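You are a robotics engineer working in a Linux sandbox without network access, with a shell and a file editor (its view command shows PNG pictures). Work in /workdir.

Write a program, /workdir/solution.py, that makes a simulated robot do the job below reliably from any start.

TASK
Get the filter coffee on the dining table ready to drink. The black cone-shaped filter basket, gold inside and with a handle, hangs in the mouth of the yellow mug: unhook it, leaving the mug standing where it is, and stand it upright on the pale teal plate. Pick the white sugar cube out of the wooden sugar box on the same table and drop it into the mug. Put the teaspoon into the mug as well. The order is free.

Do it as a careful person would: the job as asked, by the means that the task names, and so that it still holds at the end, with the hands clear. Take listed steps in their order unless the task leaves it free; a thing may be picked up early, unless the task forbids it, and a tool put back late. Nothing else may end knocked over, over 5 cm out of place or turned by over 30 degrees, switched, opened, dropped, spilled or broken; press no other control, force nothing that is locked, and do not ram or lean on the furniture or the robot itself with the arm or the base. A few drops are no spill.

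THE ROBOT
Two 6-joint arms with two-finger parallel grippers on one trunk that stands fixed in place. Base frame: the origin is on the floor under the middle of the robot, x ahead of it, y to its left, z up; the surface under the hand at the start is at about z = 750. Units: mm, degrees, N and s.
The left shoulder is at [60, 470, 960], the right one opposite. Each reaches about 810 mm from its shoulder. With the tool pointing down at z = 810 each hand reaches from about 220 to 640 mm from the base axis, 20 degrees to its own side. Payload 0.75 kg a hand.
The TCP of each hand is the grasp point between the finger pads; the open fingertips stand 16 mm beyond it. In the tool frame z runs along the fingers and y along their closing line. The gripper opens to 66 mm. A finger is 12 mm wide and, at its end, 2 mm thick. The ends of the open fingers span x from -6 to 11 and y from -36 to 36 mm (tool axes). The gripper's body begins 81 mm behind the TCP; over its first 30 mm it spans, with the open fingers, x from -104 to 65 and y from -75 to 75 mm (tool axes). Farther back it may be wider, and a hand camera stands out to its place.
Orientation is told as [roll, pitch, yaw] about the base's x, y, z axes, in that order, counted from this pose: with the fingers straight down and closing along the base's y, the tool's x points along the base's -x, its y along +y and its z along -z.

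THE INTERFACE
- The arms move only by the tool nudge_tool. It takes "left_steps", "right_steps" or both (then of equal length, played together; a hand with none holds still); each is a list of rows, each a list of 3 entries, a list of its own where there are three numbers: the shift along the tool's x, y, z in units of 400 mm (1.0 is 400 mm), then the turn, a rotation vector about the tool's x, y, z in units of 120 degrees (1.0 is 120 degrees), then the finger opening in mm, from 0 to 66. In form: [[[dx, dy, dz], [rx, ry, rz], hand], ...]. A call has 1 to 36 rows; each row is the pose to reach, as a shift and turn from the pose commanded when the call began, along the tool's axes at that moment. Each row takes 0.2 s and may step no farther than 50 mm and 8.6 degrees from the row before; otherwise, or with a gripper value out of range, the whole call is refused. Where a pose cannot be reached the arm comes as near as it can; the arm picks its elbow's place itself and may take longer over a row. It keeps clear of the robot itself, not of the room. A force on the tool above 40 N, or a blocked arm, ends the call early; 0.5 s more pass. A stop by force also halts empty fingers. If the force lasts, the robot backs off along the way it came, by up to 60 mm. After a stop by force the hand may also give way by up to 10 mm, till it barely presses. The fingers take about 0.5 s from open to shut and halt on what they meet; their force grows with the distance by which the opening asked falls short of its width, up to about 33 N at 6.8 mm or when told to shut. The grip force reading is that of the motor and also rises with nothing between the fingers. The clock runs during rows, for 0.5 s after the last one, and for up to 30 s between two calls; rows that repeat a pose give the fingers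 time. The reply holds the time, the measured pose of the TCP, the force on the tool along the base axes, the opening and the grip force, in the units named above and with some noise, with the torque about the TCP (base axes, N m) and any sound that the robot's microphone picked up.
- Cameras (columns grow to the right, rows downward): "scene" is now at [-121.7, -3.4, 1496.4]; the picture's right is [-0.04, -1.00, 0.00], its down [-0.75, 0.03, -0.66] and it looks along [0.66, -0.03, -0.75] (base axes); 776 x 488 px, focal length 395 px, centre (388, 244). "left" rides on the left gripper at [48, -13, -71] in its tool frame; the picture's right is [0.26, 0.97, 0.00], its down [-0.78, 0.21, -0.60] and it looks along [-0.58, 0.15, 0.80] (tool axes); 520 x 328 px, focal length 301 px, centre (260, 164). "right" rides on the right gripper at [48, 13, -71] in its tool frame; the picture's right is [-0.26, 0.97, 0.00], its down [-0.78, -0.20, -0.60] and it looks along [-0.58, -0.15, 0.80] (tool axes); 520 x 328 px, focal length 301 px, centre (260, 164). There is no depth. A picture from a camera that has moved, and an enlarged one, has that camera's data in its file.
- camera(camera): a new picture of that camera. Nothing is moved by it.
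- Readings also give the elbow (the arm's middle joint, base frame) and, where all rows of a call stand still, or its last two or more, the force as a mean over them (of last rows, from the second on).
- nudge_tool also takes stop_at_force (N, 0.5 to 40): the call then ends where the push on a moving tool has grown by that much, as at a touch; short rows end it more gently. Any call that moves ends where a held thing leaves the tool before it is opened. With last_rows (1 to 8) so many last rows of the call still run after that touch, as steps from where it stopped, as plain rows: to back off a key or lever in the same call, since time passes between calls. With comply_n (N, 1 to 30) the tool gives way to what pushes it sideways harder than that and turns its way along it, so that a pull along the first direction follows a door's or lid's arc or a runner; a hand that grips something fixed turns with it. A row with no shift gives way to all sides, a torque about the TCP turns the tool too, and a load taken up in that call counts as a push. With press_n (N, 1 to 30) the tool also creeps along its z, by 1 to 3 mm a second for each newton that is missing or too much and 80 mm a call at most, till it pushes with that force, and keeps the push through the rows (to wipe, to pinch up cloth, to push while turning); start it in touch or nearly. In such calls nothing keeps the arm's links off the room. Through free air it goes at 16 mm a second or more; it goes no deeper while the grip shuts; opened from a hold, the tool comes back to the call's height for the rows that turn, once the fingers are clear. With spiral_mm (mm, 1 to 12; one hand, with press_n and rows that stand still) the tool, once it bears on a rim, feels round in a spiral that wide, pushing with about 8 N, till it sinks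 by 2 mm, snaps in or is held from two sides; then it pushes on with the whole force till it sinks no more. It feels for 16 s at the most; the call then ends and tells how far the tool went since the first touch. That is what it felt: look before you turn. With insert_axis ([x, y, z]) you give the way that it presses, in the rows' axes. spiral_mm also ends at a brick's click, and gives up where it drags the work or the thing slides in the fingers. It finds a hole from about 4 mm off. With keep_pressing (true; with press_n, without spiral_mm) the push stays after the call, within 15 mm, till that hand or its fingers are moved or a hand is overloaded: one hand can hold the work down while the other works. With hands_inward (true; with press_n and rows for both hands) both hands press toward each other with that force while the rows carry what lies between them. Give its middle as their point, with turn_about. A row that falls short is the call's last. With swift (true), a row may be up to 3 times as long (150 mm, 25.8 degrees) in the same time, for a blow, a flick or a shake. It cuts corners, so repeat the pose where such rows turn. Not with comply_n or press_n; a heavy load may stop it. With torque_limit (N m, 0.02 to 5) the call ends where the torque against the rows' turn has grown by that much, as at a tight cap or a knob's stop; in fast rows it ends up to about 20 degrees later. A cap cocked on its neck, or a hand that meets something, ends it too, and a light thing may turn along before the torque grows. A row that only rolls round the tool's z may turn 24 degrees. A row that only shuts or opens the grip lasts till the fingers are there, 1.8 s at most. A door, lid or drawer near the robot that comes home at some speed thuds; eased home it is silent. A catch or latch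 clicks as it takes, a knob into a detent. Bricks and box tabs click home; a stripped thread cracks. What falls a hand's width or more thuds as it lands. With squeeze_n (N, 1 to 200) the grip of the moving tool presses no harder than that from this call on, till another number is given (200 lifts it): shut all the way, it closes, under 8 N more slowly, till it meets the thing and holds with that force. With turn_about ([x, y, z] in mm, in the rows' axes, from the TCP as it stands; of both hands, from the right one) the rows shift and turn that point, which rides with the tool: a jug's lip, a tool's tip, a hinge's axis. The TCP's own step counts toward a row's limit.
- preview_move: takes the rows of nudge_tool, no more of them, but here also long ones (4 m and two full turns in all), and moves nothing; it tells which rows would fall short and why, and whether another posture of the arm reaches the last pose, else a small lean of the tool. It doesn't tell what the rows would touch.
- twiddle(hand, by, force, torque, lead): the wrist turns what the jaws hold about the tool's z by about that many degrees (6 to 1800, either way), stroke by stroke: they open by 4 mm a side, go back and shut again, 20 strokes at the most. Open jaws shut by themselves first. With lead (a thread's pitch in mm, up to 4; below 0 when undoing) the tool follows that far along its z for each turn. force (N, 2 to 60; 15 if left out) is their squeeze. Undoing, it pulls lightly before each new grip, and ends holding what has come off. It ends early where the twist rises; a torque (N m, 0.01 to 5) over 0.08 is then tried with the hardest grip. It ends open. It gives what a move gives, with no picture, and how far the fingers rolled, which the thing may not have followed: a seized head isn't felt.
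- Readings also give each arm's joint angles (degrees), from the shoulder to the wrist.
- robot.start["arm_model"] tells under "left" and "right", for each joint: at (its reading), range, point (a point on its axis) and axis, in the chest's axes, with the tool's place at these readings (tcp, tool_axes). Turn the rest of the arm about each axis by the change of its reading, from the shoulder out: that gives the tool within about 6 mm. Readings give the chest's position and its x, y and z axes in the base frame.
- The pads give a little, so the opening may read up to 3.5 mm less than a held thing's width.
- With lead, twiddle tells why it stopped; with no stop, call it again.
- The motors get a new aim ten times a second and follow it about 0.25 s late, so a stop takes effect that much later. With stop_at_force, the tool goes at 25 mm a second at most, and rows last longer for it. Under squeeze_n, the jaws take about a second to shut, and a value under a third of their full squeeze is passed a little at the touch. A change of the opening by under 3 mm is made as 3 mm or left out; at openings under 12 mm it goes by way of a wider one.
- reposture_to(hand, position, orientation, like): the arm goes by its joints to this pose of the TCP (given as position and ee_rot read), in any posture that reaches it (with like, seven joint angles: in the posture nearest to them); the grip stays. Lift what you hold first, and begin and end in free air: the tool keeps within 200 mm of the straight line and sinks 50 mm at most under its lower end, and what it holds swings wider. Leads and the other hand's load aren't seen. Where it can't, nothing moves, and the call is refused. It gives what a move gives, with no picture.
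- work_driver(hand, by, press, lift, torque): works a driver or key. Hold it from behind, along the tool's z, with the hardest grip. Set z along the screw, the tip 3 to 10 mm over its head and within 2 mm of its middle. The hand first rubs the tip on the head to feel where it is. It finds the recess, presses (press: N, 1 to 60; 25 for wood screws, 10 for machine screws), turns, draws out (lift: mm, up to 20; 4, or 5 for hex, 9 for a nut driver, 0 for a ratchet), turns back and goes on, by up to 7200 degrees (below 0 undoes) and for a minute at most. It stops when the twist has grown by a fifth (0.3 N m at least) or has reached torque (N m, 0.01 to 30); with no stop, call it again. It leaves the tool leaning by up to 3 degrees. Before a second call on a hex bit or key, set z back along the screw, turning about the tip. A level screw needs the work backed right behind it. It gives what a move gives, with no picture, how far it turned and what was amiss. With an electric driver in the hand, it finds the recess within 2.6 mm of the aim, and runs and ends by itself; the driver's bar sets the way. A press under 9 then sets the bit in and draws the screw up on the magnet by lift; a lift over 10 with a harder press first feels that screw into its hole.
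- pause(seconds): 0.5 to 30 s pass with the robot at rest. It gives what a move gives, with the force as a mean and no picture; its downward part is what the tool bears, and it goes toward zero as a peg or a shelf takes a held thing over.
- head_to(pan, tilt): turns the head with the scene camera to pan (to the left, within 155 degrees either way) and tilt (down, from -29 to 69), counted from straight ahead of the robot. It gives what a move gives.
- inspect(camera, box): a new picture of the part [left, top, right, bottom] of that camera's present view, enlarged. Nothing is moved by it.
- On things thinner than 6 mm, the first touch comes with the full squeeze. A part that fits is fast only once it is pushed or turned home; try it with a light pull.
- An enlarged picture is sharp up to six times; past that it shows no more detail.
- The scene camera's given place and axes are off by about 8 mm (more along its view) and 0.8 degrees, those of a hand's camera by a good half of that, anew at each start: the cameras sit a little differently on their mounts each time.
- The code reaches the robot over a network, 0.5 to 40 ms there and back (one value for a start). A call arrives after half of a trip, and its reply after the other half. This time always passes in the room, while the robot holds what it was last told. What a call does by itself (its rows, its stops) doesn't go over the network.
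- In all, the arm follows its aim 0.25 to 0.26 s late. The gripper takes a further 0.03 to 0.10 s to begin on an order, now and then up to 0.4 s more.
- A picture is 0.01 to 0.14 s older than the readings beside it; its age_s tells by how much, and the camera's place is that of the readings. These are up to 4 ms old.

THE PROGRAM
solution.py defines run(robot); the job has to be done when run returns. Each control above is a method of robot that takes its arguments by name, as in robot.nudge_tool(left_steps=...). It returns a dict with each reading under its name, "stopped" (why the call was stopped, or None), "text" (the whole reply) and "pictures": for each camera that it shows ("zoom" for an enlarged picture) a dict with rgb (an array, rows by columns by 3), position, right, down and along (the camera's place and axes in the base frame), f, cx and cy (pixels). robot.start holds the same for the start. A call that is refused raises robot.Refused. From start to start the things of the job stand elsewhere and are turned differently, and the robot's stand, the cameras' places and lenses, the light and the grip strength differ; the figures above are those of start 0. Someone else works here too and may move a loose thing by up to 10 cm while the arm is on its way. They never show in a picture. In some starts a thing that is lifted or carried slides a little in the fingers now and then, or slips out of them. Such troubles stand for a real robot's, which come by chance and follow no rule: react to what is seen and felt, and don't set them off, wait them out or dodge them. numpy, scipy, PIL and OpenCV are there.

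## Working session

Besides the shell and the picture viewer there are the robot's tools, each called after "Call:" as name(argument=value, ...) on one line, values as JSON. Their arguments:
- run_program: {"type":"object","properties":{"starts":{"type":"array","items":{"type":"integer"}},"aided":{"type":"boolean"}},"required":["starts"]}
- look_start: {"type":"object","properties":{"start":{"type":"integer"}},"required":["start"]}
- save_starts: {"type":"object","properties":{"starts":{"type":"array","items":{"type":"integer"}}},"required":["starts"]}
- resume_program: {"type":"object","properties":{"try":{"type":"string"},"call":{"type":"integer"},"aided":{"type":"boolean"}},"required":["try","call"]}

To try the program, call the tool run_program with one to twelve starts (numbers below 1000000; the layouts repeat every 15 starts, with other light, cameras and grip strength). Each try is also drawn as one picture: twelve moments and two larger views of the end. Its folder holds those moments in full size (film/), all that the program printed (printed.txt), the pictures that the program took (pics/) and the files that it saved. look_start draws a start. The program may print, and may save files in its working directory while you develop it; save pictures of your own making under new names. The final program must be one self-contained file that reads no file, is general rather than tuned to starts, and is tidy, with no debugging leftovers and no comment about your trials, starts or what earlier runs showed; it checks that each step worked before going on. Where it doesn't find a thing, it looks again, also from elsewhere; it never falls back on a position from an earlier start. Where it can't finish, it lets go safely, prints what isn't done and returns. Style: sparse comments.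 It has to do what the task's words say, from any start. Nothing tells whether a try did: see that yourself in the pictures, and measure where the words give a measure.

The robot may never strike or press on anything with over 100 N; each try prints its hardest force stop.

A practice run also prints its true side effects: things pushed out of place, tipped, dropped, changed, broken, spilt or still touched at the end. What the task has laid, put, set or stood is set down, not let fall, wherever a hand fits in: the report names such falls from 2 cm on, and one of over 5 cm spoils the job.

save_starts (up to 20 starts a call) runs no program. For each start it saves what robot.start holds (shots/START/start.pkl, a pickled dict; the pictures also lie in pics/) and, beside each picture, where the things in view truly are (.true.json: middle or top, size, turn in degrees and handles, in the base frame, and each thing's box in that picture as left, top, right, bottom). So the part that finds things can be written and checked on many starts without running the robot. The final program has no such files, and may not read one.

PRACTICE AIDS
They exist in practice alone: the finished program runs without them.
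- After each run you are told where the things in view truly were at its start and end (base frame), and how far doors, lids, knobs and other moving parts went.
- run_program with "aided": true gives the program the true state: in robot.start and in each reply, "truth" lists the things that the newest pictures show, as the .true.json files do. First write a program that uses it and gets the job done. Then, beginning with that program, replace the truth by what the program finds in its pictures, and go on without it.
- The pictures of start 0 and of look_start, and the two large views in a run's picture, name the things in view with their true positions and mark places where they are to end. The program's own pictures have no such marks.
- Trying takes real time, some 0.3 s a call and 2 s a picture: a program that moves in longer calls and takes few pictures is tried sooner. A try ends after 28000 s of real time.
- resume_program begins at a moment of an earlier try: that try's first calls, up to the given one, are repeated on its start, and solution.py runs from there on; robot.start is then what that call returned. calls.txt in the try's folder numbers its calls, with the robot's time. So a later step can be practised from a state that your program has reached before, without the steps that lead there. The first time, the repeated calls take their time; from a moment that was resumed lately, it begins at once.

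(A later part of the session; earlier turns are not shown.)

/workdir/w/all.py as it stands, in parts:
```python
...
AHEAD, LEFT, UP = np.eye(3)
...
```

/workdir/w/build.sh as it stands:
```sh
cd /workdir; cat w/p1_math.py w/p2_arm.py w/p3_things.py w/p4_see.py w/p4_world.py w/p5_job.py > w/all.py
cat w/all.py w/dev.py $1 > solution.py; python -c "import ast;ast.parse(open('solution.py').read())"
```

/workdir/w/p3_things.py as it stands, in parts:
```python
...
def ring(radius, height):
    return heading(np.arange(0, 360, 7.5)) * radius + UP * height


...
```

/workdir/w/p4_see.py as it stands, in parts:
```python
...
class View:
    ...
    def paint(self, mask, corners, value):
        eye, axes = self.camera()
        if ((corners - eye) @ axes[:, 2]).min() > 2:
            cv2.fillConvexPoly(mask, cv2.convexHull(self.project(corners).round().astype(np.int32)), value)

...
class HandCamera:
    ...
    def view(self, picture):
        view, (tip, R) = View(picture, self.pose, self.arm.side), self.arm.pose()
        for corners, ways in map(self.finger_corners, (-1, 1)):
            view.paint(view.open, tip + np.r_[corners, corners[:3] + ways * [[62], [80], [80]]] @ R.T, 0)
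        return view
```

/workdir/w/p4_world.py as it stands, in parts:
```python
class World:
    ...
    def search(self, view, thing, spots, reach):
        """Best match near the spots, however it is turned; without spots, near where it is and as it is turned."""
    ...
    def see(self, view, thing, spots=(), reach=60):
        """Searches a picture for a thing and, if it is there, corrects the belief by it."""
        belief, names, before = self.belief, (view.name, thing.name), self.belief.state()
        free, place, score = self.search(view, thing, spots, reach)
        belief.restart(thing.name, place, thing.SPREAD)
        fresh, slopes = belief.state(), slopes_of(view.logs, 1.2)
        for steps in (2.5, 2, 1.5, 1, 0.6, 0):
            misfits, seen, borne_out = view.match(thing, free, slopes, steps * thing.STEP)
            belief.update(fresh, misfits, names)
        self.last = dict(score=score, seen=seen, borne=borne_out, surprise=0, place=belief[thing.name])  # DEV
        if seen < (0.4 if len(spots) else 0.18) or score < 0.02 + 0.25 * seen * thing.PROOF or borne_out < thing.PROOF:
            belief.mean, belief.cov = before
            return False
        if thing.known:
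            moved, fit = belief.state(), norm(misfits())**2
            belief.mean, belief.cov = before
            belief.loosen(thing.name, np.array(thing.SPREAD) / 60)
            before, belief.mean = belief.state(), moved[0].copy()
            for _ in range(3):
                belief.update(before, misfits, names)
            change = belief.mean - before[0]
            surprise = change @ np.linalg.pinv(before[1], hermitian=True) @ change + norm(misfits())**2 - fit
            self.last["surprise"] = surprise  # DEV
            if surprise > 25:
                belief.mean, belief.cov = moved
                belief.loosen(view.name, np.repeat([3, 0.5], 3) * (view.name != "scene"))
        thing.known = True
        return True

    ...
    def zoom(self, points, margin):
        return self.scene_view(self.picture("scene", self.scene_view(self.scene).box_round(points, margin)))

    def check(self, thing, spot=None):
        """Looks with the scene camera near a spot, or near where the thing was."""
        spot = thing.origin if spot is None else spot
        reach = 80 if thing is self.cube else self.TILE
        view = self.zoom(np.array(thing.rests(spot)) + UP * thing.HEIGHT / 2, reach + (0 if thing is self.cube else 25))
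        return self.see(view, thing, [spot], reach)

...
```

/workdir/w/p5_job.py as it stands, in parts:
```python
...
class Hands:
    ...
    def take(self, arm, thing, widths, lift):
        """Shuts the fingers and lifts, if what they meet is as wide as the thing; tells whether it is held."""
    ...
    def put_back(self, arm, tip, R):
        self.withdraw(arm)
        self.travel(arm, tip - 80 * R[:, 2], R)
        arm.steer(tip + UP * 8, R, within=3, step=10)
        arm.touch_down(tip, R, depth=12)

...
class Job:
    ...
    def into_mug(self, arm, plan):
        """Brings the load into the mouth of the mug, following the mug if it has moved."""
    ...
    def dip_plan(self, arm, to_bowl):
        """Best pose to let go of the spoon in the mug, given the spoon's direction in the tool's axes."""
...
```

```bash
cd /workdir; cat w/p5_job.py
```

```text
def hand_shape(gap):
    """Points on the fingers, the camera and the gripper's body, from the middle of the fingertips."""
    depth = np.arange(0, 90, 7)
    thickness = np.minimum(2.3 + 0.42 * depth, 27)
    across, back = combinations((-4.5, 0, 5), (0, 6, 12))
    finger = np.r_[np.c_[across * (1 + back / 16), 0.1 * back, -back],
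                   np.c_[np.interp(depth, (0, 52, 60, 70, 77), (5, 16, 24, 24, 16)), thickness, -depth],
                   np.c_[np.interp(depth, (0, 66, 77), (-4.5, -30, -24)), thickness, -depth]]
    body = np.r_[combinations((-24, 16), range(-75, 76, 15), (-90,)).T, combinations((38, 58), (-22, 0, 22), (-88,)).T,
                 combinations((-115, -70), (-25, 25), (-110, -145)).T]
    sides = np.repeat([0.5, -0.5, 0], [len(finger), len(finger), len(body)])
    return np.r_[finger, finger * [1, -1, 1], body] + np.multiply.outer(gap, np.outer(sides, LEFT))


class Hands:
    """Moves the arms among the things without touching them."""

    def __init__(self, world):
        self.world, self.arms = world, world.arms
        self.loads = {arm: np.zeros((0, 3)) for arm in self.arms}

    def room(self, arm, tips, R, gap=None, ignore=()):
        """Least distance from the table and the things: of the hand with that gap, or of the hand as it is."""
        shape = hand_shape(arm.gap if gap is None else gap)
        if gap is None and arm.holding:
            shape = np.r_[shape, self.loads[arm]]
        points = tips[..., None, :] + shape @ R.swapaxes(-1, -2)
        over_table = points[..., 2] - TABLE + np.maximum(0, 30 - norm(shape * [1, 0, 1]))
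        return np.minimum(over_table, self.world.clearance(points, ignore)).min(-1)

    def risk(self, arm, tips, R, gap, ignore=()):
        """Near 0 for poses with room to spare, over 1 for those out of reach or in collision."""
        return np.exp(-arm.slack(arm.solve(tips, R)) / 5) + np.exp(-self.room(arm, tips, R, gap, ignore) / 5)

    def travel(self, arm, tip, R):
        """Swings the joints to a pose, on an arc high enough to clear the things."""
        goal = arm.solve(tip, R)
        share = np.linspace(0, 1, 200)[:, None]
        for hump in range(0, 36, 5):
            path = arm.angles + share * (goal - arm.angles) + [0, hump, 0, 0, 0, 0] * np.sin(np.pi * share)
            tips, axes = arm.pose(path)
            room = self.room(arm, tips[::4], axes[::4])
            if room.min() > min(40, room[0] - 2, room[-1] - 2):
                break
        pace = np.maximum(norm(np.diff(tips, axis=0)) / (28 if arm.holding else 38),
                          norm(turn_vector(axes[1:] @ axes[:-1].swapaxes(1, 2))) / 7).cumsum()
        phase = np.linspace(0, 2 * np.pi, int(1.2 * pace[-1]) + 3)[1:]
        marks = pace[-1] * (phase - 0.35 * np.sin(phase)) / (2 * np.pi)
        return arm.follow(path[np.searchsorted(pace[:-1], marks) + 1])

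    def withdraw(self, arm):
        """Lifts the hand until it is clear of everything."""
        for _ in range(5):
            tip, R = arm.pose()
            if self.room(arm, tip, R) > 35 and tip[2] > TABLE + 90:
                break
            ways = np.array([UP, unit(UP - R[:, 2]), -R[:, 2]]) * 45
            within_reach = arm.slack(arm.solve(tip + ways, np.array([R] * 3))) > -3
            arm.shift(ways[within_reach.argmax() if within_reach.any() else 2])

    def park(self, arm):
        tip = np.array([330, 400 * arm.sign, 1080.0])
        for _ in range(2):
            self.withdraw(arm)
            if norm(arm.pose()[0] - tip) > 40:
                self.travel(arm, tip, leaning(0, 0))

    def outlook(self, arm, spot, toward):
        """Cost and pose from which a hand's camera sees a spot, as nearly as it can from that direction."""
        seat = self.world.cameras[arm].seat
        ray = unit([14, 0, 12] - seat)

        def pose(values):
            yaw, tilt, roll, distance = values.T
            R = leaning(bearing(spot - arm.shoulder) + yaw, tilt) @ turn(UP, roll)
            return spot - R @ seat - distance[..., None] * (R @ ray), R

        def cost(values):
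            tips, R = pose(values)
            return (np.exp(-arm.slack(arm.solve(tips, R)) / 8) + np.exp(3 - self.room(arm, tips, R, 66) / 15)
                    + (acos(R @ ray @ -unit(toward)) / 45)**2 + (values[:, 2] / 500)**2 + ((values[:, 3] - 290) / 200)**2)

        values, least = best_of(cost, (-70, -25, -180, 220), (70, 75, 180, 350), 1000)
        return least, *pose(values)

    def overlook(self, arm, spot, toward):
        cost, tip, R = self.outlook(arm, spot, toward)
        print("overlook", arm.side, cost, tip, arm.solve(tip, R))  # DEV
        arm.opening = 66.0
        return cost < 1.5 and self.travel(arm, tip, R)

    def orient(self, arm):
        """Lets an arm find its errors by looking at things that the scene camera has found."""
        for thing in self.world.things[:4]:
            if thing.known:
                toward = UP + 0.6 * unit((arm.shoulder - thing.origin) * [1, 1, 0])
                if self.overlook(arm, thing.origin + UP * 20, toward) and self.world.survey(arm):
                    break
        self.park(arm)

    def peer(self, thing, spot, toward=UP):
        """Looks for a thing near a spot with the nearer hand's camera."""
        world, arm = self.world, min(self.arms, key=lambda arm: norm(arm.shoulder - spot))
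        found = False
        if self.overlook(arm, spot, toward):
            world.survey(arm)
            found = world.see(world.hand_zoom(arm, spot[None], World.TILE), thing, [spot], World.TILE)
        self.park(arm)
        return found

    def seek(self, thing):
        """Looks for a thing with the scene camera and then from the hands."""
        world = self.world
        if thing is world.cube and world.find(world.box):
            floor = world.box.origin + UP * Box.FLOOR
            if world.check(thing, floor) or self.peer(thing, floor) or self.peer(thing, floor, UP + 0.3 * AHEAD):
                return True
        spots = sorted(World.TILES, key=lambda spot: norm(spot - thing.origin))
        return world.find(thing) or any(self.peer(thing, spot) for spot in spots)

    def close_in(self, arm, thing, tip, R, gap, standoffs):
        """Comes in along the fingers, steering by the hand's camera; gives the pose to grasp at, or None."""
        origin, axes = thing.frame()
        planned, offset, grasp = (tip, R), (tip - origin) @ axes, axes.T @ R
        arm.opening = float(gap)
        if not self.travel(arm, tip + R @ [0.2, 0, -1] * standoffs[0], R):
            return None
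        for standoff in standoffs[1:]:
            if not self.world.confirm(arm, thing):
                return None
            origin, axes = thing.frame()
            tip, R = origin + axes @ offset, axes @ grasp
            if norm(tip - planned[0]) > 12 or norm(turn_vector(R @ planned[1].T)) > 12:
                return None
            if not arm.steer(tip - standoff * R[:, 2], R, within=1.2 + standoff / 12):
                return None
        return tip, R

    def take(self, arm, thing, widths, lift):
        """Shuts the fingers and lifts, if what they meet is as wide as the thing; tells whether it is held."""
        if not widths[0] < arm.grip(0) < widths[1]:
            arm.grip(widths[1] + 12)
            return False
        tip, R = arm.pose()
        self.loads[arm] = (thing.placed(thing.BODY[::3]) - tip) @ R
        thing.known = False
        return arm.shift(lift, step=9) and arm.holding

    def put_back(self, arm, tip, R):
        self.withdraw(arm)
        self.travel(arm, tip - 80 * R[:, 2], R)
        arm.steer(tip + UP * 8, R, within=3, step=10)
        arm.touch_down(tip, R, depth=12)

    def let_go(self, arm, gap, away=None):
        if arm.opening == 0:
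            arm.grip(gap)
        if arm.pose()[0][2] < TABLE + 230:
            arm.shift(-65 * arm.pose()[1][:, 2] if away is None else away)
        self.park(arm)


class Job:
    BASKET_GAP, SPOON_GAP = 44, 30
    SPOON_HOLD = 104  # from the end of the bowl to the fingers
    TRIES = 5

    def __init__(self, robot):
        self.world = World(robot)
        self.hands, self.arms = Hands(self.world), self.world.arms
        self.undone = ["basket onto the plate", "sugar cube into the mug", "teaspoon into the mug"]

    @staticmethod
    def rim_pinches():
        """Ways to pinch the basket's wall, in its own frame: fingertips, tool axes and the fingers' slant."""
        tilt, side, azimuth = combinations(range(15, 56, 5), (-1, 1), range(0, 360, 10))
        outward, along = heading(azimuth), heading(azimuth + 90 * side)
        down = -UP * cos(Basket.SLOPE) - outward * sin(Basket.SLOPE)
        z = down * cos(tilt)[:, None] + along * sin(tilt)[:, None]
        x = down * sin(tilt)[:, None] - along * cos(tilt)[:, None]
        tips = outward * Basket.RIM + UP * Basket.HEIGHT + down * 10 + z * (11 / cos(tilt))[:, None]
        return tips, np.stack([x, np.cross(z, x), z], -1), tilt * side

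    def pinch_risks(self, arm, origin, axes):
        tips, R, _ = self.rim_pinches()
        tips, R = origin + tips @ axes.T, axes @ R
        return tips, R, np.max([self.hands.risk(arm, tips + shift, R, self.BASKET_GAP, [self.world.basket])
                                for shift in (0, UP * 40, -85 * R[..., 2])], 0)

    def carry_basket(self, arm, slant):
        """Carries the pinched basket to above the plate; gives the pose to set it down at, or None."""
        tips, axes, risks = self.pinch_risks(arm, self.world.plate.origin + UP * Plate.WELL, np.eye(3))
        tip, R = arm.pose()
        costs = risks + norm(turn_vector(axes @ R.T)) / 400 + 10 * (self.rim_pinches()[2] != slant)
        for rise, i in itertools.product((0, 35, 70, 105), np.argsort(costs)[:12]):
            up, over = (tip + UP * rise, R), (np.r_[tips[i][:2], max(tip[2] + rise, tips[i][2] + 30)], axes[i])
            way = line(up, over, 15)
            if costs[i] < 1.5 and arm.slack(arm.solve(*way)).min() > 0 and self.hands.room(arm, *way).min() > 12:
                return (tips[i], axes[i]) if arm.glide(up, over, (tips[i] + UP * 35, axes[i]), step=22) else None
        return None

    def stand_basket(self, arm, slant):
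        plate = self.world.plate
        for _ in range(self.TRIES):
            aimed_at = plate.origin
            goal = arm.holding and self.carry_basket(arm, slant)
            if not goal:
                return False
            if not self.world.check(plate) or norm(plate.origin - aimed_at) < 12:
                arm.steer(goal[0] + UP * 10, goal[1], within=4, step=8)
                return arm.touch_down(*goal, depth=20)
        return False

    def move_basket(self):
        basket, slants, plans = self.world.basket, self.rim_pinches()[2], []
        for arm in self.arms:
            tips, axes, risks = self.pinch_risks(arm, *basket.frame())
            at_plate = self.pinch_risks(arm, self.world.plate.origin + UP * Plate.WELL, np.eye(3))[2]
            risks = np.maximum(risks, [at_plate[slants == slant].min() for slant in slants])
            i = np.argmin(risks + abs(slants) / 150)
            plans.append((risks[i], arm, tips[i], axes[i], slants[i]))
        risk, arm, tip, R, slant = min(plans, key=lambda plan: plan[0])
        print("basket plan", arm.side, risk, slant, tip, arm.solve(tip, R))  # DEV
        if risk > 1:
            return
        home = self.hands.close_in(arm, basket, tip, R, self.BASKET_GAP, (85, 45, 0, 0))
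        if home and not (self.hands.take(arm, basket, (1.2, 9), UP * 40) and self.stand_basket(arm, slant)):
            if arm.holding:
                self.hands.put_back(arm, *home)
        self.hands.let_go(arm, self.BASKET_GAP)

    def place_basket(self):
        basket, plate = self.world.basket, self.world.plate
        for attempt in range(self.TRIES + 1):
            if not (self.hands.seek(basket) and self.hands.seek(plate)):
                return False
            off_middle = norm(basket.origin - plate.origin - UP * Plate.WELL)
            if off_middle < 22 and basket.frame()[1][2, 2] > cos(6):
                return True
            if attempt < self.TRIES and self.hands.seek(self.world.mug):
                self.move_basket()
        return False

    def into_mug(self, arm, plan):
        """Brings the load into the mouth of the mug, following the mug if it has moved."""
        world, hands, mug = self.world, self.hands, self.world.mug
        for _ in range(self.TRIES):
            hands.withdraw(arm)
            aimed_at = mug.origin
            risk, tip, R, above = plan()
            print("mug plan", arm.side, risk, tip, arm.solve(tip, R))  # DEV
            if risk > 1 or not (hands.travel(arm, above, R) and arm.holding):
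                return False
            if not world.check(mug):
                hands.park(arm)
                if not world.find(mug) or norm(mug.origin - aimed_at) < 10 and not hands.travel(arm, above, R):
                    return False
            shift = mug.origin - aimed_at
            if norm(shift) < 10:
                return (arm.steer(above + shift, R, within=5) and arm.holding
                        and arm.steer(tip + shift, R, within=4, step=10) and arm.holding)
        return False

    def drop_plan(self, arm):
        mug, risk = self.world.mug, self.hands.risk
        yaw, tilt = combinations(bearing(mug.origin - arm.shoulder) + np.arange(-40, 41, 10), range(10, 61, 5))
        R, tip = leaning(yaw, tilt), mug.origin + UP * (Mug.HEIGHT + 3)
        tips = np.tile(tip, (len(R), 1))
        risks = np.maximum(risk(arm, tips, R, 30, [mug]), risk(arm, tips + UP * 45, R, 30))
        i = np.argmin(risks + tilt / 300)
        return risks[i], tip, R[i], tip + UP * 45

    def cube_pinch(self, arm):
        """Cost, pose and gap of the pinch on the cube that best keeps off the walls round it."""
        world, (origin, axes) = self.world, self.world.cube.frame()
        top = origin + UP * Cube.HEIGHT

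        def pinch(values):
            yaw, tilt, lean, gap, along, across, height = values.T
            R = turn(heading(yaw), lean) @ leaning(yaw, tilt)
            return origin + (turn(UP, yaw) @ values[..., 4:, None])[..., 0], R, gap

        def cost(values):
            yaw, tilt, lean, _, along, across, height = values.T
            tips, R, gap = pinch(values)
            points = tips[:, None] + hand_shape(gap) @ R.swapaxes(1, 2)
            room = np.min([world.clearance(points), world.cube.distance(points), 3 * (points - origin)[..., 2] + 2], (0, 2))
            slack = np.minimum(*(arm.slack(arm.solve(tips - back * R[..., 2], R)) for back in (0, 100)))
            eyes = tips + R @ (world.cameras[arm].seat - [0, 0, 40])
            hidden = world.clearance(top + np.linspace(0.1, 0.6, 9)[:, None, None] * (eyes - top)).min(0) < 3
            unevenness = np.c_[wrap(yaw - bearing(axes[:, 0]), 90) / 45, lean / 45, (tilt - 15) / 120, along / 10,
                               across / 20, (height + Cube.HALF * sin(abs(lean)) - 4.5) / 9]
            return np.exp(-room / 3) + np.exp(-slack / 5) + 0.2 * hidden + norm(unevenness)**2

        facing = bearing(origin - arm.shoulder)
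        values, least = min((best_of(cost, (yaw - 45, -35, -25, 21, -4, -5, 3), (yaw + 45, 55, 25, 34, 4, 5, 8), 800)
                             for yaw in bearing(axes[:, 0]) + np.arange(0, 360, 90)), key=lambda best: best[1])
        print("cube plan", arm.side, least, values, facing)  # DEV
        return least, *pinch(values)

    def move_cube(self):
        cube, plans = self.world.cube, []
        for arm in self.arms:
            cost, tip, R, gap = self.cube_pinch(arm)
            plans.append((max(cost, self.drop_plan(arm)[0]), arm, tip, R, gap))
        cost, arm, tip, R, gap = min(plans, key=lambda plan: plan[0])
        if cost > 2:
            return False
        home = self.hands.close_in(arm, cube, tip, R, gap, (95, 55, 22, 0, 0))
        dropped = (home and self.hands.take(arm, cube, (8, 23), -70 * R[:, 2])
                   and self.into_mug(arm, lambda: self.drop_plan(arm)))
        if arm.holding and not dropped:
            self.hands.put_back(arm, *home)
        self.hands.let_go(arm, 30 if dropped else gap)
        return dropped

    def place_cube(self):
        world = self.world
        for _ in range(self.TRIES):
            if not (self.hands.seek(world.mug) and self.hands.seek(world.cube)):
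                return False
            if self.move_cube() and not world.check(world.cube, world.mug.origin):
                return True
        return False

    def dip_plan(self, arm, to_bowl):
        """Best pose to let go of the spoon in the mug, given the spoon's direction in the tool's axes."""
        mug = self.world.mug.origin
        yaw, tilt, roll = combinations(bearing(mug - arm.shoulder) + np.arange(-60, 61, 10), range(20, 81, 4),
                                       range(-180, 180, 15))
        R = leaning(yaw, tilt) @ turn(UP, roll)
        R = R[(R @ to_bowl)[:, 2] < -sin(66)]
        way = R @ to_bowl
        steep = -way[:, 2:]
        tips = mug + UP * 55 - way * (self.SPOON_HOLD - 39 / steep)
        above = tips - way * (Mug.HEIGHT + 9) / steep
        risks = np.max([self.hands.risk(arm, at, R, self.SPOON_GAP) for at in (tips, above, tips + UP * 45)], 0)
        i = np.argmin(risks + abs(acos(steep[:, 0]) - 14) / 100)
        return risks[i], tips[i], R[i], above[i]

    def move_spoon(self):
        spoon, hands, plans = self.world.spoon, self.hands, []
        origin, axes = spoon.frame()
        tip = origin - axes[:, 0] * (self.SPOON_HOLD - Spoon.LENGTH / 2) + UP * 2
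        for arm, (flip, tilt) in itertools.product(self.arms, [(180, -28), (180, -16), (180, 0), (0, 36), (0, 20)]):
            R = leaning(bearing(axes[:, 0]) + flip, tilt)
            risk = max(hands.risk(arm, tip + shift, R, self.SPOON_GAP) for shift in (0, UP * 60, -90 * R[:, 2]))
            if risk < 1:
                plans.append((max(risk, self.dip_plan(arm, axes[:, 0] @ R)[0]) + len(plans) / 20, arm, R))
                print("spoon plan", arm.side, risk, plans[-1][0], flip, tilt, arm.solve(tip, R))  # DEV
        if not plans:
            return
        _, arm, R = min(plans, key=lambda plan: plan[0])
        home = hands.close_in(arm, spoon, tip, R, self.SPOON_GAP, (90, 45, 18, 8))
        if home and arm.touch_down(*home, depth=12):
            to_bowl = spoon.frame()[1][:, 0] @ arm.pose()[1]
            if hands.take(arm, spoon, (5, 16), UP * 70) and self.into_mug(arm, lambda: self.dip_plan(arm, to_bowl)):
                pass
            elif arm.holding:
                hands.put_back(arm, *home)
        hands.let_go(arm, 36, UP * 50)

    def place_spoon(self):
        world = self.world
        for _ in range(self.TRIES):
            if not (self.hands.seek(world.spoon) and self.hands.seek(world.mug)):
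                return False
            before = world.mouth()
            self.move_spoon()
            if not world.spoon.known and self.hands.seek(world.mug):
                change = abs(world.mouth() - before)
                print("! mouth", [(change > k).sum() for k in (0.08, 0.12, 0.2)])  # DEV
                if (change > 0.12).sum() > 100:
                    return True
        return False

    def do(self):
        for arm in self.arms:
            self.hands.park(arm)
        self.world.turn_head(0, 50)
        for thing in self.world.things[:4]:
            self.world.find(thing)
        for arm in self.arms:
            self.hands.orient(arm)
        for step, name in zip((self.place_basket, self.place_cube, self.place_spoon), list(self.undone)):
            if step():
                self.undone.remove(name)
            elif step == self.place_basket and self.world.basket.origin[2] > TABLE + 50:
                break


def run(robot):
    job = Job(robot)
    job.do()
    print("Not done: " + ", ".join(job.undone) if job.undone else "Done.")
```

```bash
cd /workdir; cat w/dev.py; cat w/stat.py; cat w/logs.py; cat w/t11.py
```

```text
import pickle, time, traceback
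np.set_printoptions(precision=1, suppress=True, linewidth=200)
class Log:
    def __init__(s,robot,verbose=True): s._r=robot; s.start=robot.start; s.Refused=robot.Refused; s.log=[('start',{},robot.start,None)]; s.v=verbose; s.truth=None; s.now={}; s._tag=None; s.see(robot.start)
    def tag(s,t): s._tag=t
    def see(s,r):
        if r.get('truth'):
            old=s.truth or {}; s.truth=dict(old)
            for t in r['truth']:
                o=s.now.get(t['name']); s.truth[t['name']]=t
                if o and (np.abs(np.array(o['centre'])-t['centre']).max()>1.5 or abs(o['tilt']-t['tilt'])>1 or abs(o['yaw']-t['yaw'])>2): print('      *',t['name'],t['centre'],'yaw',t['yaw'],'tilt',t['tilt'],t['foot_top_z']); s.now[t['name']]=t
                elif not o: s.now[t['name']]=t
    def __getattr__(s,n):
        f=getattr(s._r,n)
        def g(**kw):
            r=f(**kw); s.log.append((n,kw,r,s._tag))
            if s.v and n=='nudge_tool':
                for side in('left','right'):
                    if side+'_steps' in kw:
                        R=Rotation.from_euler("xyz", r[side + "_ee_rot"], degrees=True).as_matrix() @ DOWNWARD
                        print('  #%d t%.1f'%(len(s.log)-1,r['time']),side[0],len(kw[side+'_steps']),r[side+'_position']+R@TIP,r[side+'_ee_rot'],'F',r[side+'_ft_force'],'gap',r[side+'_finger_gap'],sys._getframe(2).f_code.co_name,sys._getframe(3).f_code.co_name,sys._getframe(4).f_code.co_name)
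            elif n in('camera','inspect'): print('  #%d'%(len(s.log)-1),n,kw['camera'],s._tag)
            s._tag=None
            if 'time' in r:
                t=[x for x in r['text'].split('\n') if not x.startswith(('left_','right_','chest','head','time','stops so far','stopped in')) and 'joints allow' not in x]
                if t or r['stopped']: print('  #%d !!'%(len(s.log)-1),r['stopped'],t)
            s.see(r); return r
        return g
    def save(s):
        out=[]
        for n,kw,r,tag in s.log:
            r=dict(r)
            if r.get('pictures'): r['pictures']={k:{**p,'rgb':cv2.imencode('.png',p['rgb'])[1]} for k,p in r['pictures'].items()}
            out.append((n,kw,r,tag))
        pickle.dump(out,open('log.pkl','wb'))
import sys, builtins
_trace=[]
def print(*a):
    t=' '.join(str(x) for x in a); _trace.append(t)
    if t.startswith(('Done','Not done','cpu','!')) or '!!' in t: builtins.print(t[:230])
_see=World.see
def see(w,v,t,spots=(),reach=60):
    ok=_see(w,v,t,spots,reach); L=w.last; n=len(w.robot.log)-1
    s='%d %s %s %s sc %.2f seen %.2f bo %.2f sur %.0f'%(n,v.name,t.name,'ok' if ok else 'NO',L['score'],L['seen'],L['borne'],L['surprise'])
    print('     SEE',s,w.belief[t.name] if ok else L['place'],w.belief[v.name])
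    im=(np.exp(v.logs)-25).round().clip(0,255).astype(np.uint8); place=w.belief[t.name] if ok else L['place']; o,R=t.frame(place)
    for u in v.project(o+t.outline(v.camera()[0],place,2)[0]@R.T):
        if abs(u).max()<3000: cv2.circle(im,tuple(np.round(u*16).astype(int).tolist()),20,(255,0,0),-1,cv2.LINE_AA,4)
    _rows.append(dict(i=n,cam=v.name,thing=t.name,ok=ok,tag='wide' if len(spots) else 'near',**L,err='',s=s,im=cv2.imencode('.jpg',im)[1]))
    return ok
World.see=see; _rows=[]
_run=run
def run(robot):
    robot=Log(robot)
    try: _run(robot)
    except Exception: print('!'+traceback.format_exc()); raise
    finally: robot.save(); pickle.dump(_rows,open('rows.pkl','wb')); print('cpu',round(time.process_time())); open('trace.txt','w').write('\n'.join(_trace))
import sys; sys.path.insert(0,'w')
from logs import *
np.set_printoptions(precision=2,suppress=True,linewidth=200)
rows=[]; G={}
for f in sorted(glob.glob('runs/'+sys.argv[1]+'/rows.pkl')):
    for r in pickle.load(open(f,'rb')): r['d']=f.split('start')[1].split('/')[0]; rows.append(r)
for r in rows: G.setdefault((r['thing'],'scene' if r['cam']=='scene' else 'hand',r['tag'],r['ok']),[]).append(r)
if len(sys.argv)==2:
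  for k,v in sorted(G.items()):
    q=lambda f:np.percentile([r[f] for r in v],[0,10,50] if k[3] else [50,100])
    print(*k,len(v),'sc',q('score'),'seen',q('seen'),'bo',q('borne'),'sur',np.percentile([r['surprise'] for r in v],[50,90,100]).round())
else:
    L=[r for r in rows if eval(sys.argv[2],{},r)]; n=int(sys.argv[3]) if len(sys.argv)>3 else 12; print(len(L))
    L=[L[i] for i in np.unique(np.linspace(0,len(L)-1,n).astype(int))]
    sheet([cv2.imdecode(r['im'],1) for r in L],3 if len(L)<=9 else 4,'w/a.png',480 if len(L)<=9 else 420,[r['d']+' '+r['s'] for r in L])
import pickle,glob,cv2,numpy as np
def load(d):
    log=pickle.load(open(d+'/log.pkl','rb'))
    for n,kw,r,tag in log:
        for p in (r.get('pictures') or {}).values(): p['rgb']=cv2.imdecode(p['rgb'],1)
    return log
def sheet(ims,cols,name,w=480,labels=None):
    h=int(w*488/776); out=[]
    for k,i in enumerate(ims):
        s=min(w/i.shape[1],h/i.shape[0]); j=cv2.resize(i,None,fx=s,fy=s,interpolation=cv2.INTER_AREA if s<1 else cv2.INTER_CUBIC)[:h,:w]
        t=np.zeros((h,w,3),np.uint8); t[:j.shape[0],:j.shape[1]]=j
        if labels: cv2.putText(t,str(labels[k]),(3,14),0,.45,(255,0,0),1,cv2.LINE_AA)
        out.append(t)
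    while len(out)%cols: out.append(out[0]*0)
    cv2.imwrite(name,np.vstack([np.hstack(out[i:i+cols]) for i in range(0,len(out),cols)])[...,::-1])
# replays the logged first pictures through the real find(), by cropping the table picture
import sys,time; sys.path.insert(0,'w')
from logs import *
exec(open('w/all.py').read()); np.set_printoptions(precision=1,suppress=True,linewidth=200)
for d in sorted(glob.glob('runs/00[67]_*'))[::3]:
    log=load(d)
    class Rb: start=log[0][2]
    w=World(Rb); p=[r for n,kw,r,tag in log if tag=='table'][0]['pictures']['zoom']; v=w.scene_view(p); out=[]
    for t in w.things[:5]:
        ok=w.see(v,t,w.TILES,w.TILE); out.append('%s %d %.2f/%.2f/%.2f'%(t.name,ok,w.last['score'],w.last['seen'],w.last['borne']))
    for t in w.things[4:]:
        v=w.scene_view(p); v.paint(v.open,w.spoon.placed(Spoon.BODY*1.3),0); k=t.known; t.known=False
        out.append('false %s %.2f %s'%(t.name,*[(s,pl[:2]) for _,pl,s in [w.search(v,t,w.TILES,w.TILE)]][0])); t.known=k
    print(d[9:],*out)
j=Job(Rb); j.world.belief.mean[:]=w.belief.mean
for t in j.world.things[:4]: t.known=True
w=j.world; w.belief['cube']=w.belief['box']+[-15,0,6,0,0,0]
for a in j.arms:
    t=time.time(); j.cube_pinch(a); print(time.time()-t)
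    for spot,tw in((w.basket.origin+UP*20,UP+.6*unit((a.shoulder-w.basket.origin)*[1,1,0])),(w.box.origin,UP),(np.array([655,140,756.]),UP),(np.array([655,140,756.]),UP+.3*AHEAD)):
        t=time.time(); c,tip,R=j.hands.outlook(a,spot,tw); print(a.side,spot,'%.2f'%c,tip,a.solve(tip,R),unit(tip+R@w.cameras[a].seat-spot)*10,'%.1fs'%(time.time()-t))
```

```bash
cd /workdir; python - <<'E'
import re
p='w/p4_world.py'; s=open(p).read()
s=s.replace("if seen < (0.4 if len(spots) else 0.18)","if seen < (0.28 if len(spots) else 0.18)")
s=s.replace('''        thing.known = False
        place = self.search(self.zoom(self.TILES, self.TILE), thing, self.TILES, self.TILE)[1]
        return self.check(thing, place[:3])
''','''        thing.known, view = False, self.zoom(self.TILES, self.TILE)
        for _ in range(3):
            spot = self.search(view, thing, self.TILES, self.TILE)[1][:3]
            if self.check(thing, spot):
                return True
            view.paint(view.open, spot + ring(self.TILE, 0), 0)
        return False
''')
open(p,'w').write(s)
p='w/p5_job.py'; s=open(p).read()
s=s.replace('''            if hands.take(arm, spoon, (5, 16), UP * 70) and self.into_mug(arm, lambda: self.dip_plan(arm, to_bowl)):
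                pass
            elif arm.holding:
                hands.put_back(arm, *home)
''','''            dipped = hands.take(arm, spoon, (5, 16), UP * 70) and self.into_mug(arm, lambda: self.dip_plan(arm, to_bowl))
            if arm.holding and not dipped:
                hands.put_back(arm, *home)
''')
open(p,'w').write(s)
E
sh w/build.sh; ls runs | tail -5
```

```text
007_start7
007_start8
007_start9
008_start1
009_start1
```

Call:
run_program(starts=[0,1], aided=true)

```text
start 0: the program ran to its end; ended at 126 s after 98 calls; force stops 0; side effects: none; picture: runs/010_start0/film.png
truly, at the start (base frame, mm): filter basket middle [474.0, -30.0, 882.0], turned 0.0 degrees; teal plate middle [328.0, 269.0, 758.0], turned -30.0 degrees; sugar cube middle [540.0, 140.0, 762.0], turned 0.0 degrees; yellow mug middle [475.0, -30.0, 796.0], turned 0.0 degrees; teaspoon middle [390.0, -180.0, 753.0], turned 90.0 degrees; wooden sugar box middle [555.0, 140.0, 777.0], turned 0.0 degrees
truly, at the end (base frame, mm): filter basket middle [334.0, 257.0, 796.0], turned -12.0 degrees; teal plate middle [328.0, 269.0, 758.0], turned -30.0 degrees; sugar cube middle [466.0, -27.0, 762.0], turned 39.0 degrees; yellow mug middle [475.0, -30.0, 796.0], turned 0.0 degrees; teaspoon middle [467.0, -26.0, 809.0], turned 176.0 degrees
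! mouth [np.int64(2831), np.int64(2306), np.int64(1659)]
Done.
cpu 13

start 1: the program ran to its end; ended at 142 s after 112 calls; force stops 0; side effects: none; picture: runs/010_start1/film.png
truly, at the start (base frame, mm): filter basket middle [524.0, -30.0, 882.0], turned 0.0 degrees; teal plate middle [399.0, 262.0, 758.0], turned 176.0 degrees; sugar cube middle [590.0, 140.0, 762.0], turned 0.0 degrees; yellow mug middle [525.0, -30.0, 796.0], turned 0.0 degrees; teaspoon middle [440.0, -180.0, 753.0], turned 90.0 degrees; wooden sugar box middle [605.0, 140.0, 777.0], turned 0.0 degrees
truly, at the end (base frame, mm): filter basket middle [413.0, 272.0, 796.0], turned 41.0 degrees; teal plate middle [399.0, 262.0, 758.0], turned 176.0 degrees; yellow mug middle [525.0, -30.0, 796.0], turned 0.0 degrees; teaspoon middle [518.0, -31.0, 809.0], turned -155.0 degrees
! mouth [np.int64(2862), np.int64(2291), np.int64(1584)]
Done.
cpu 15
```

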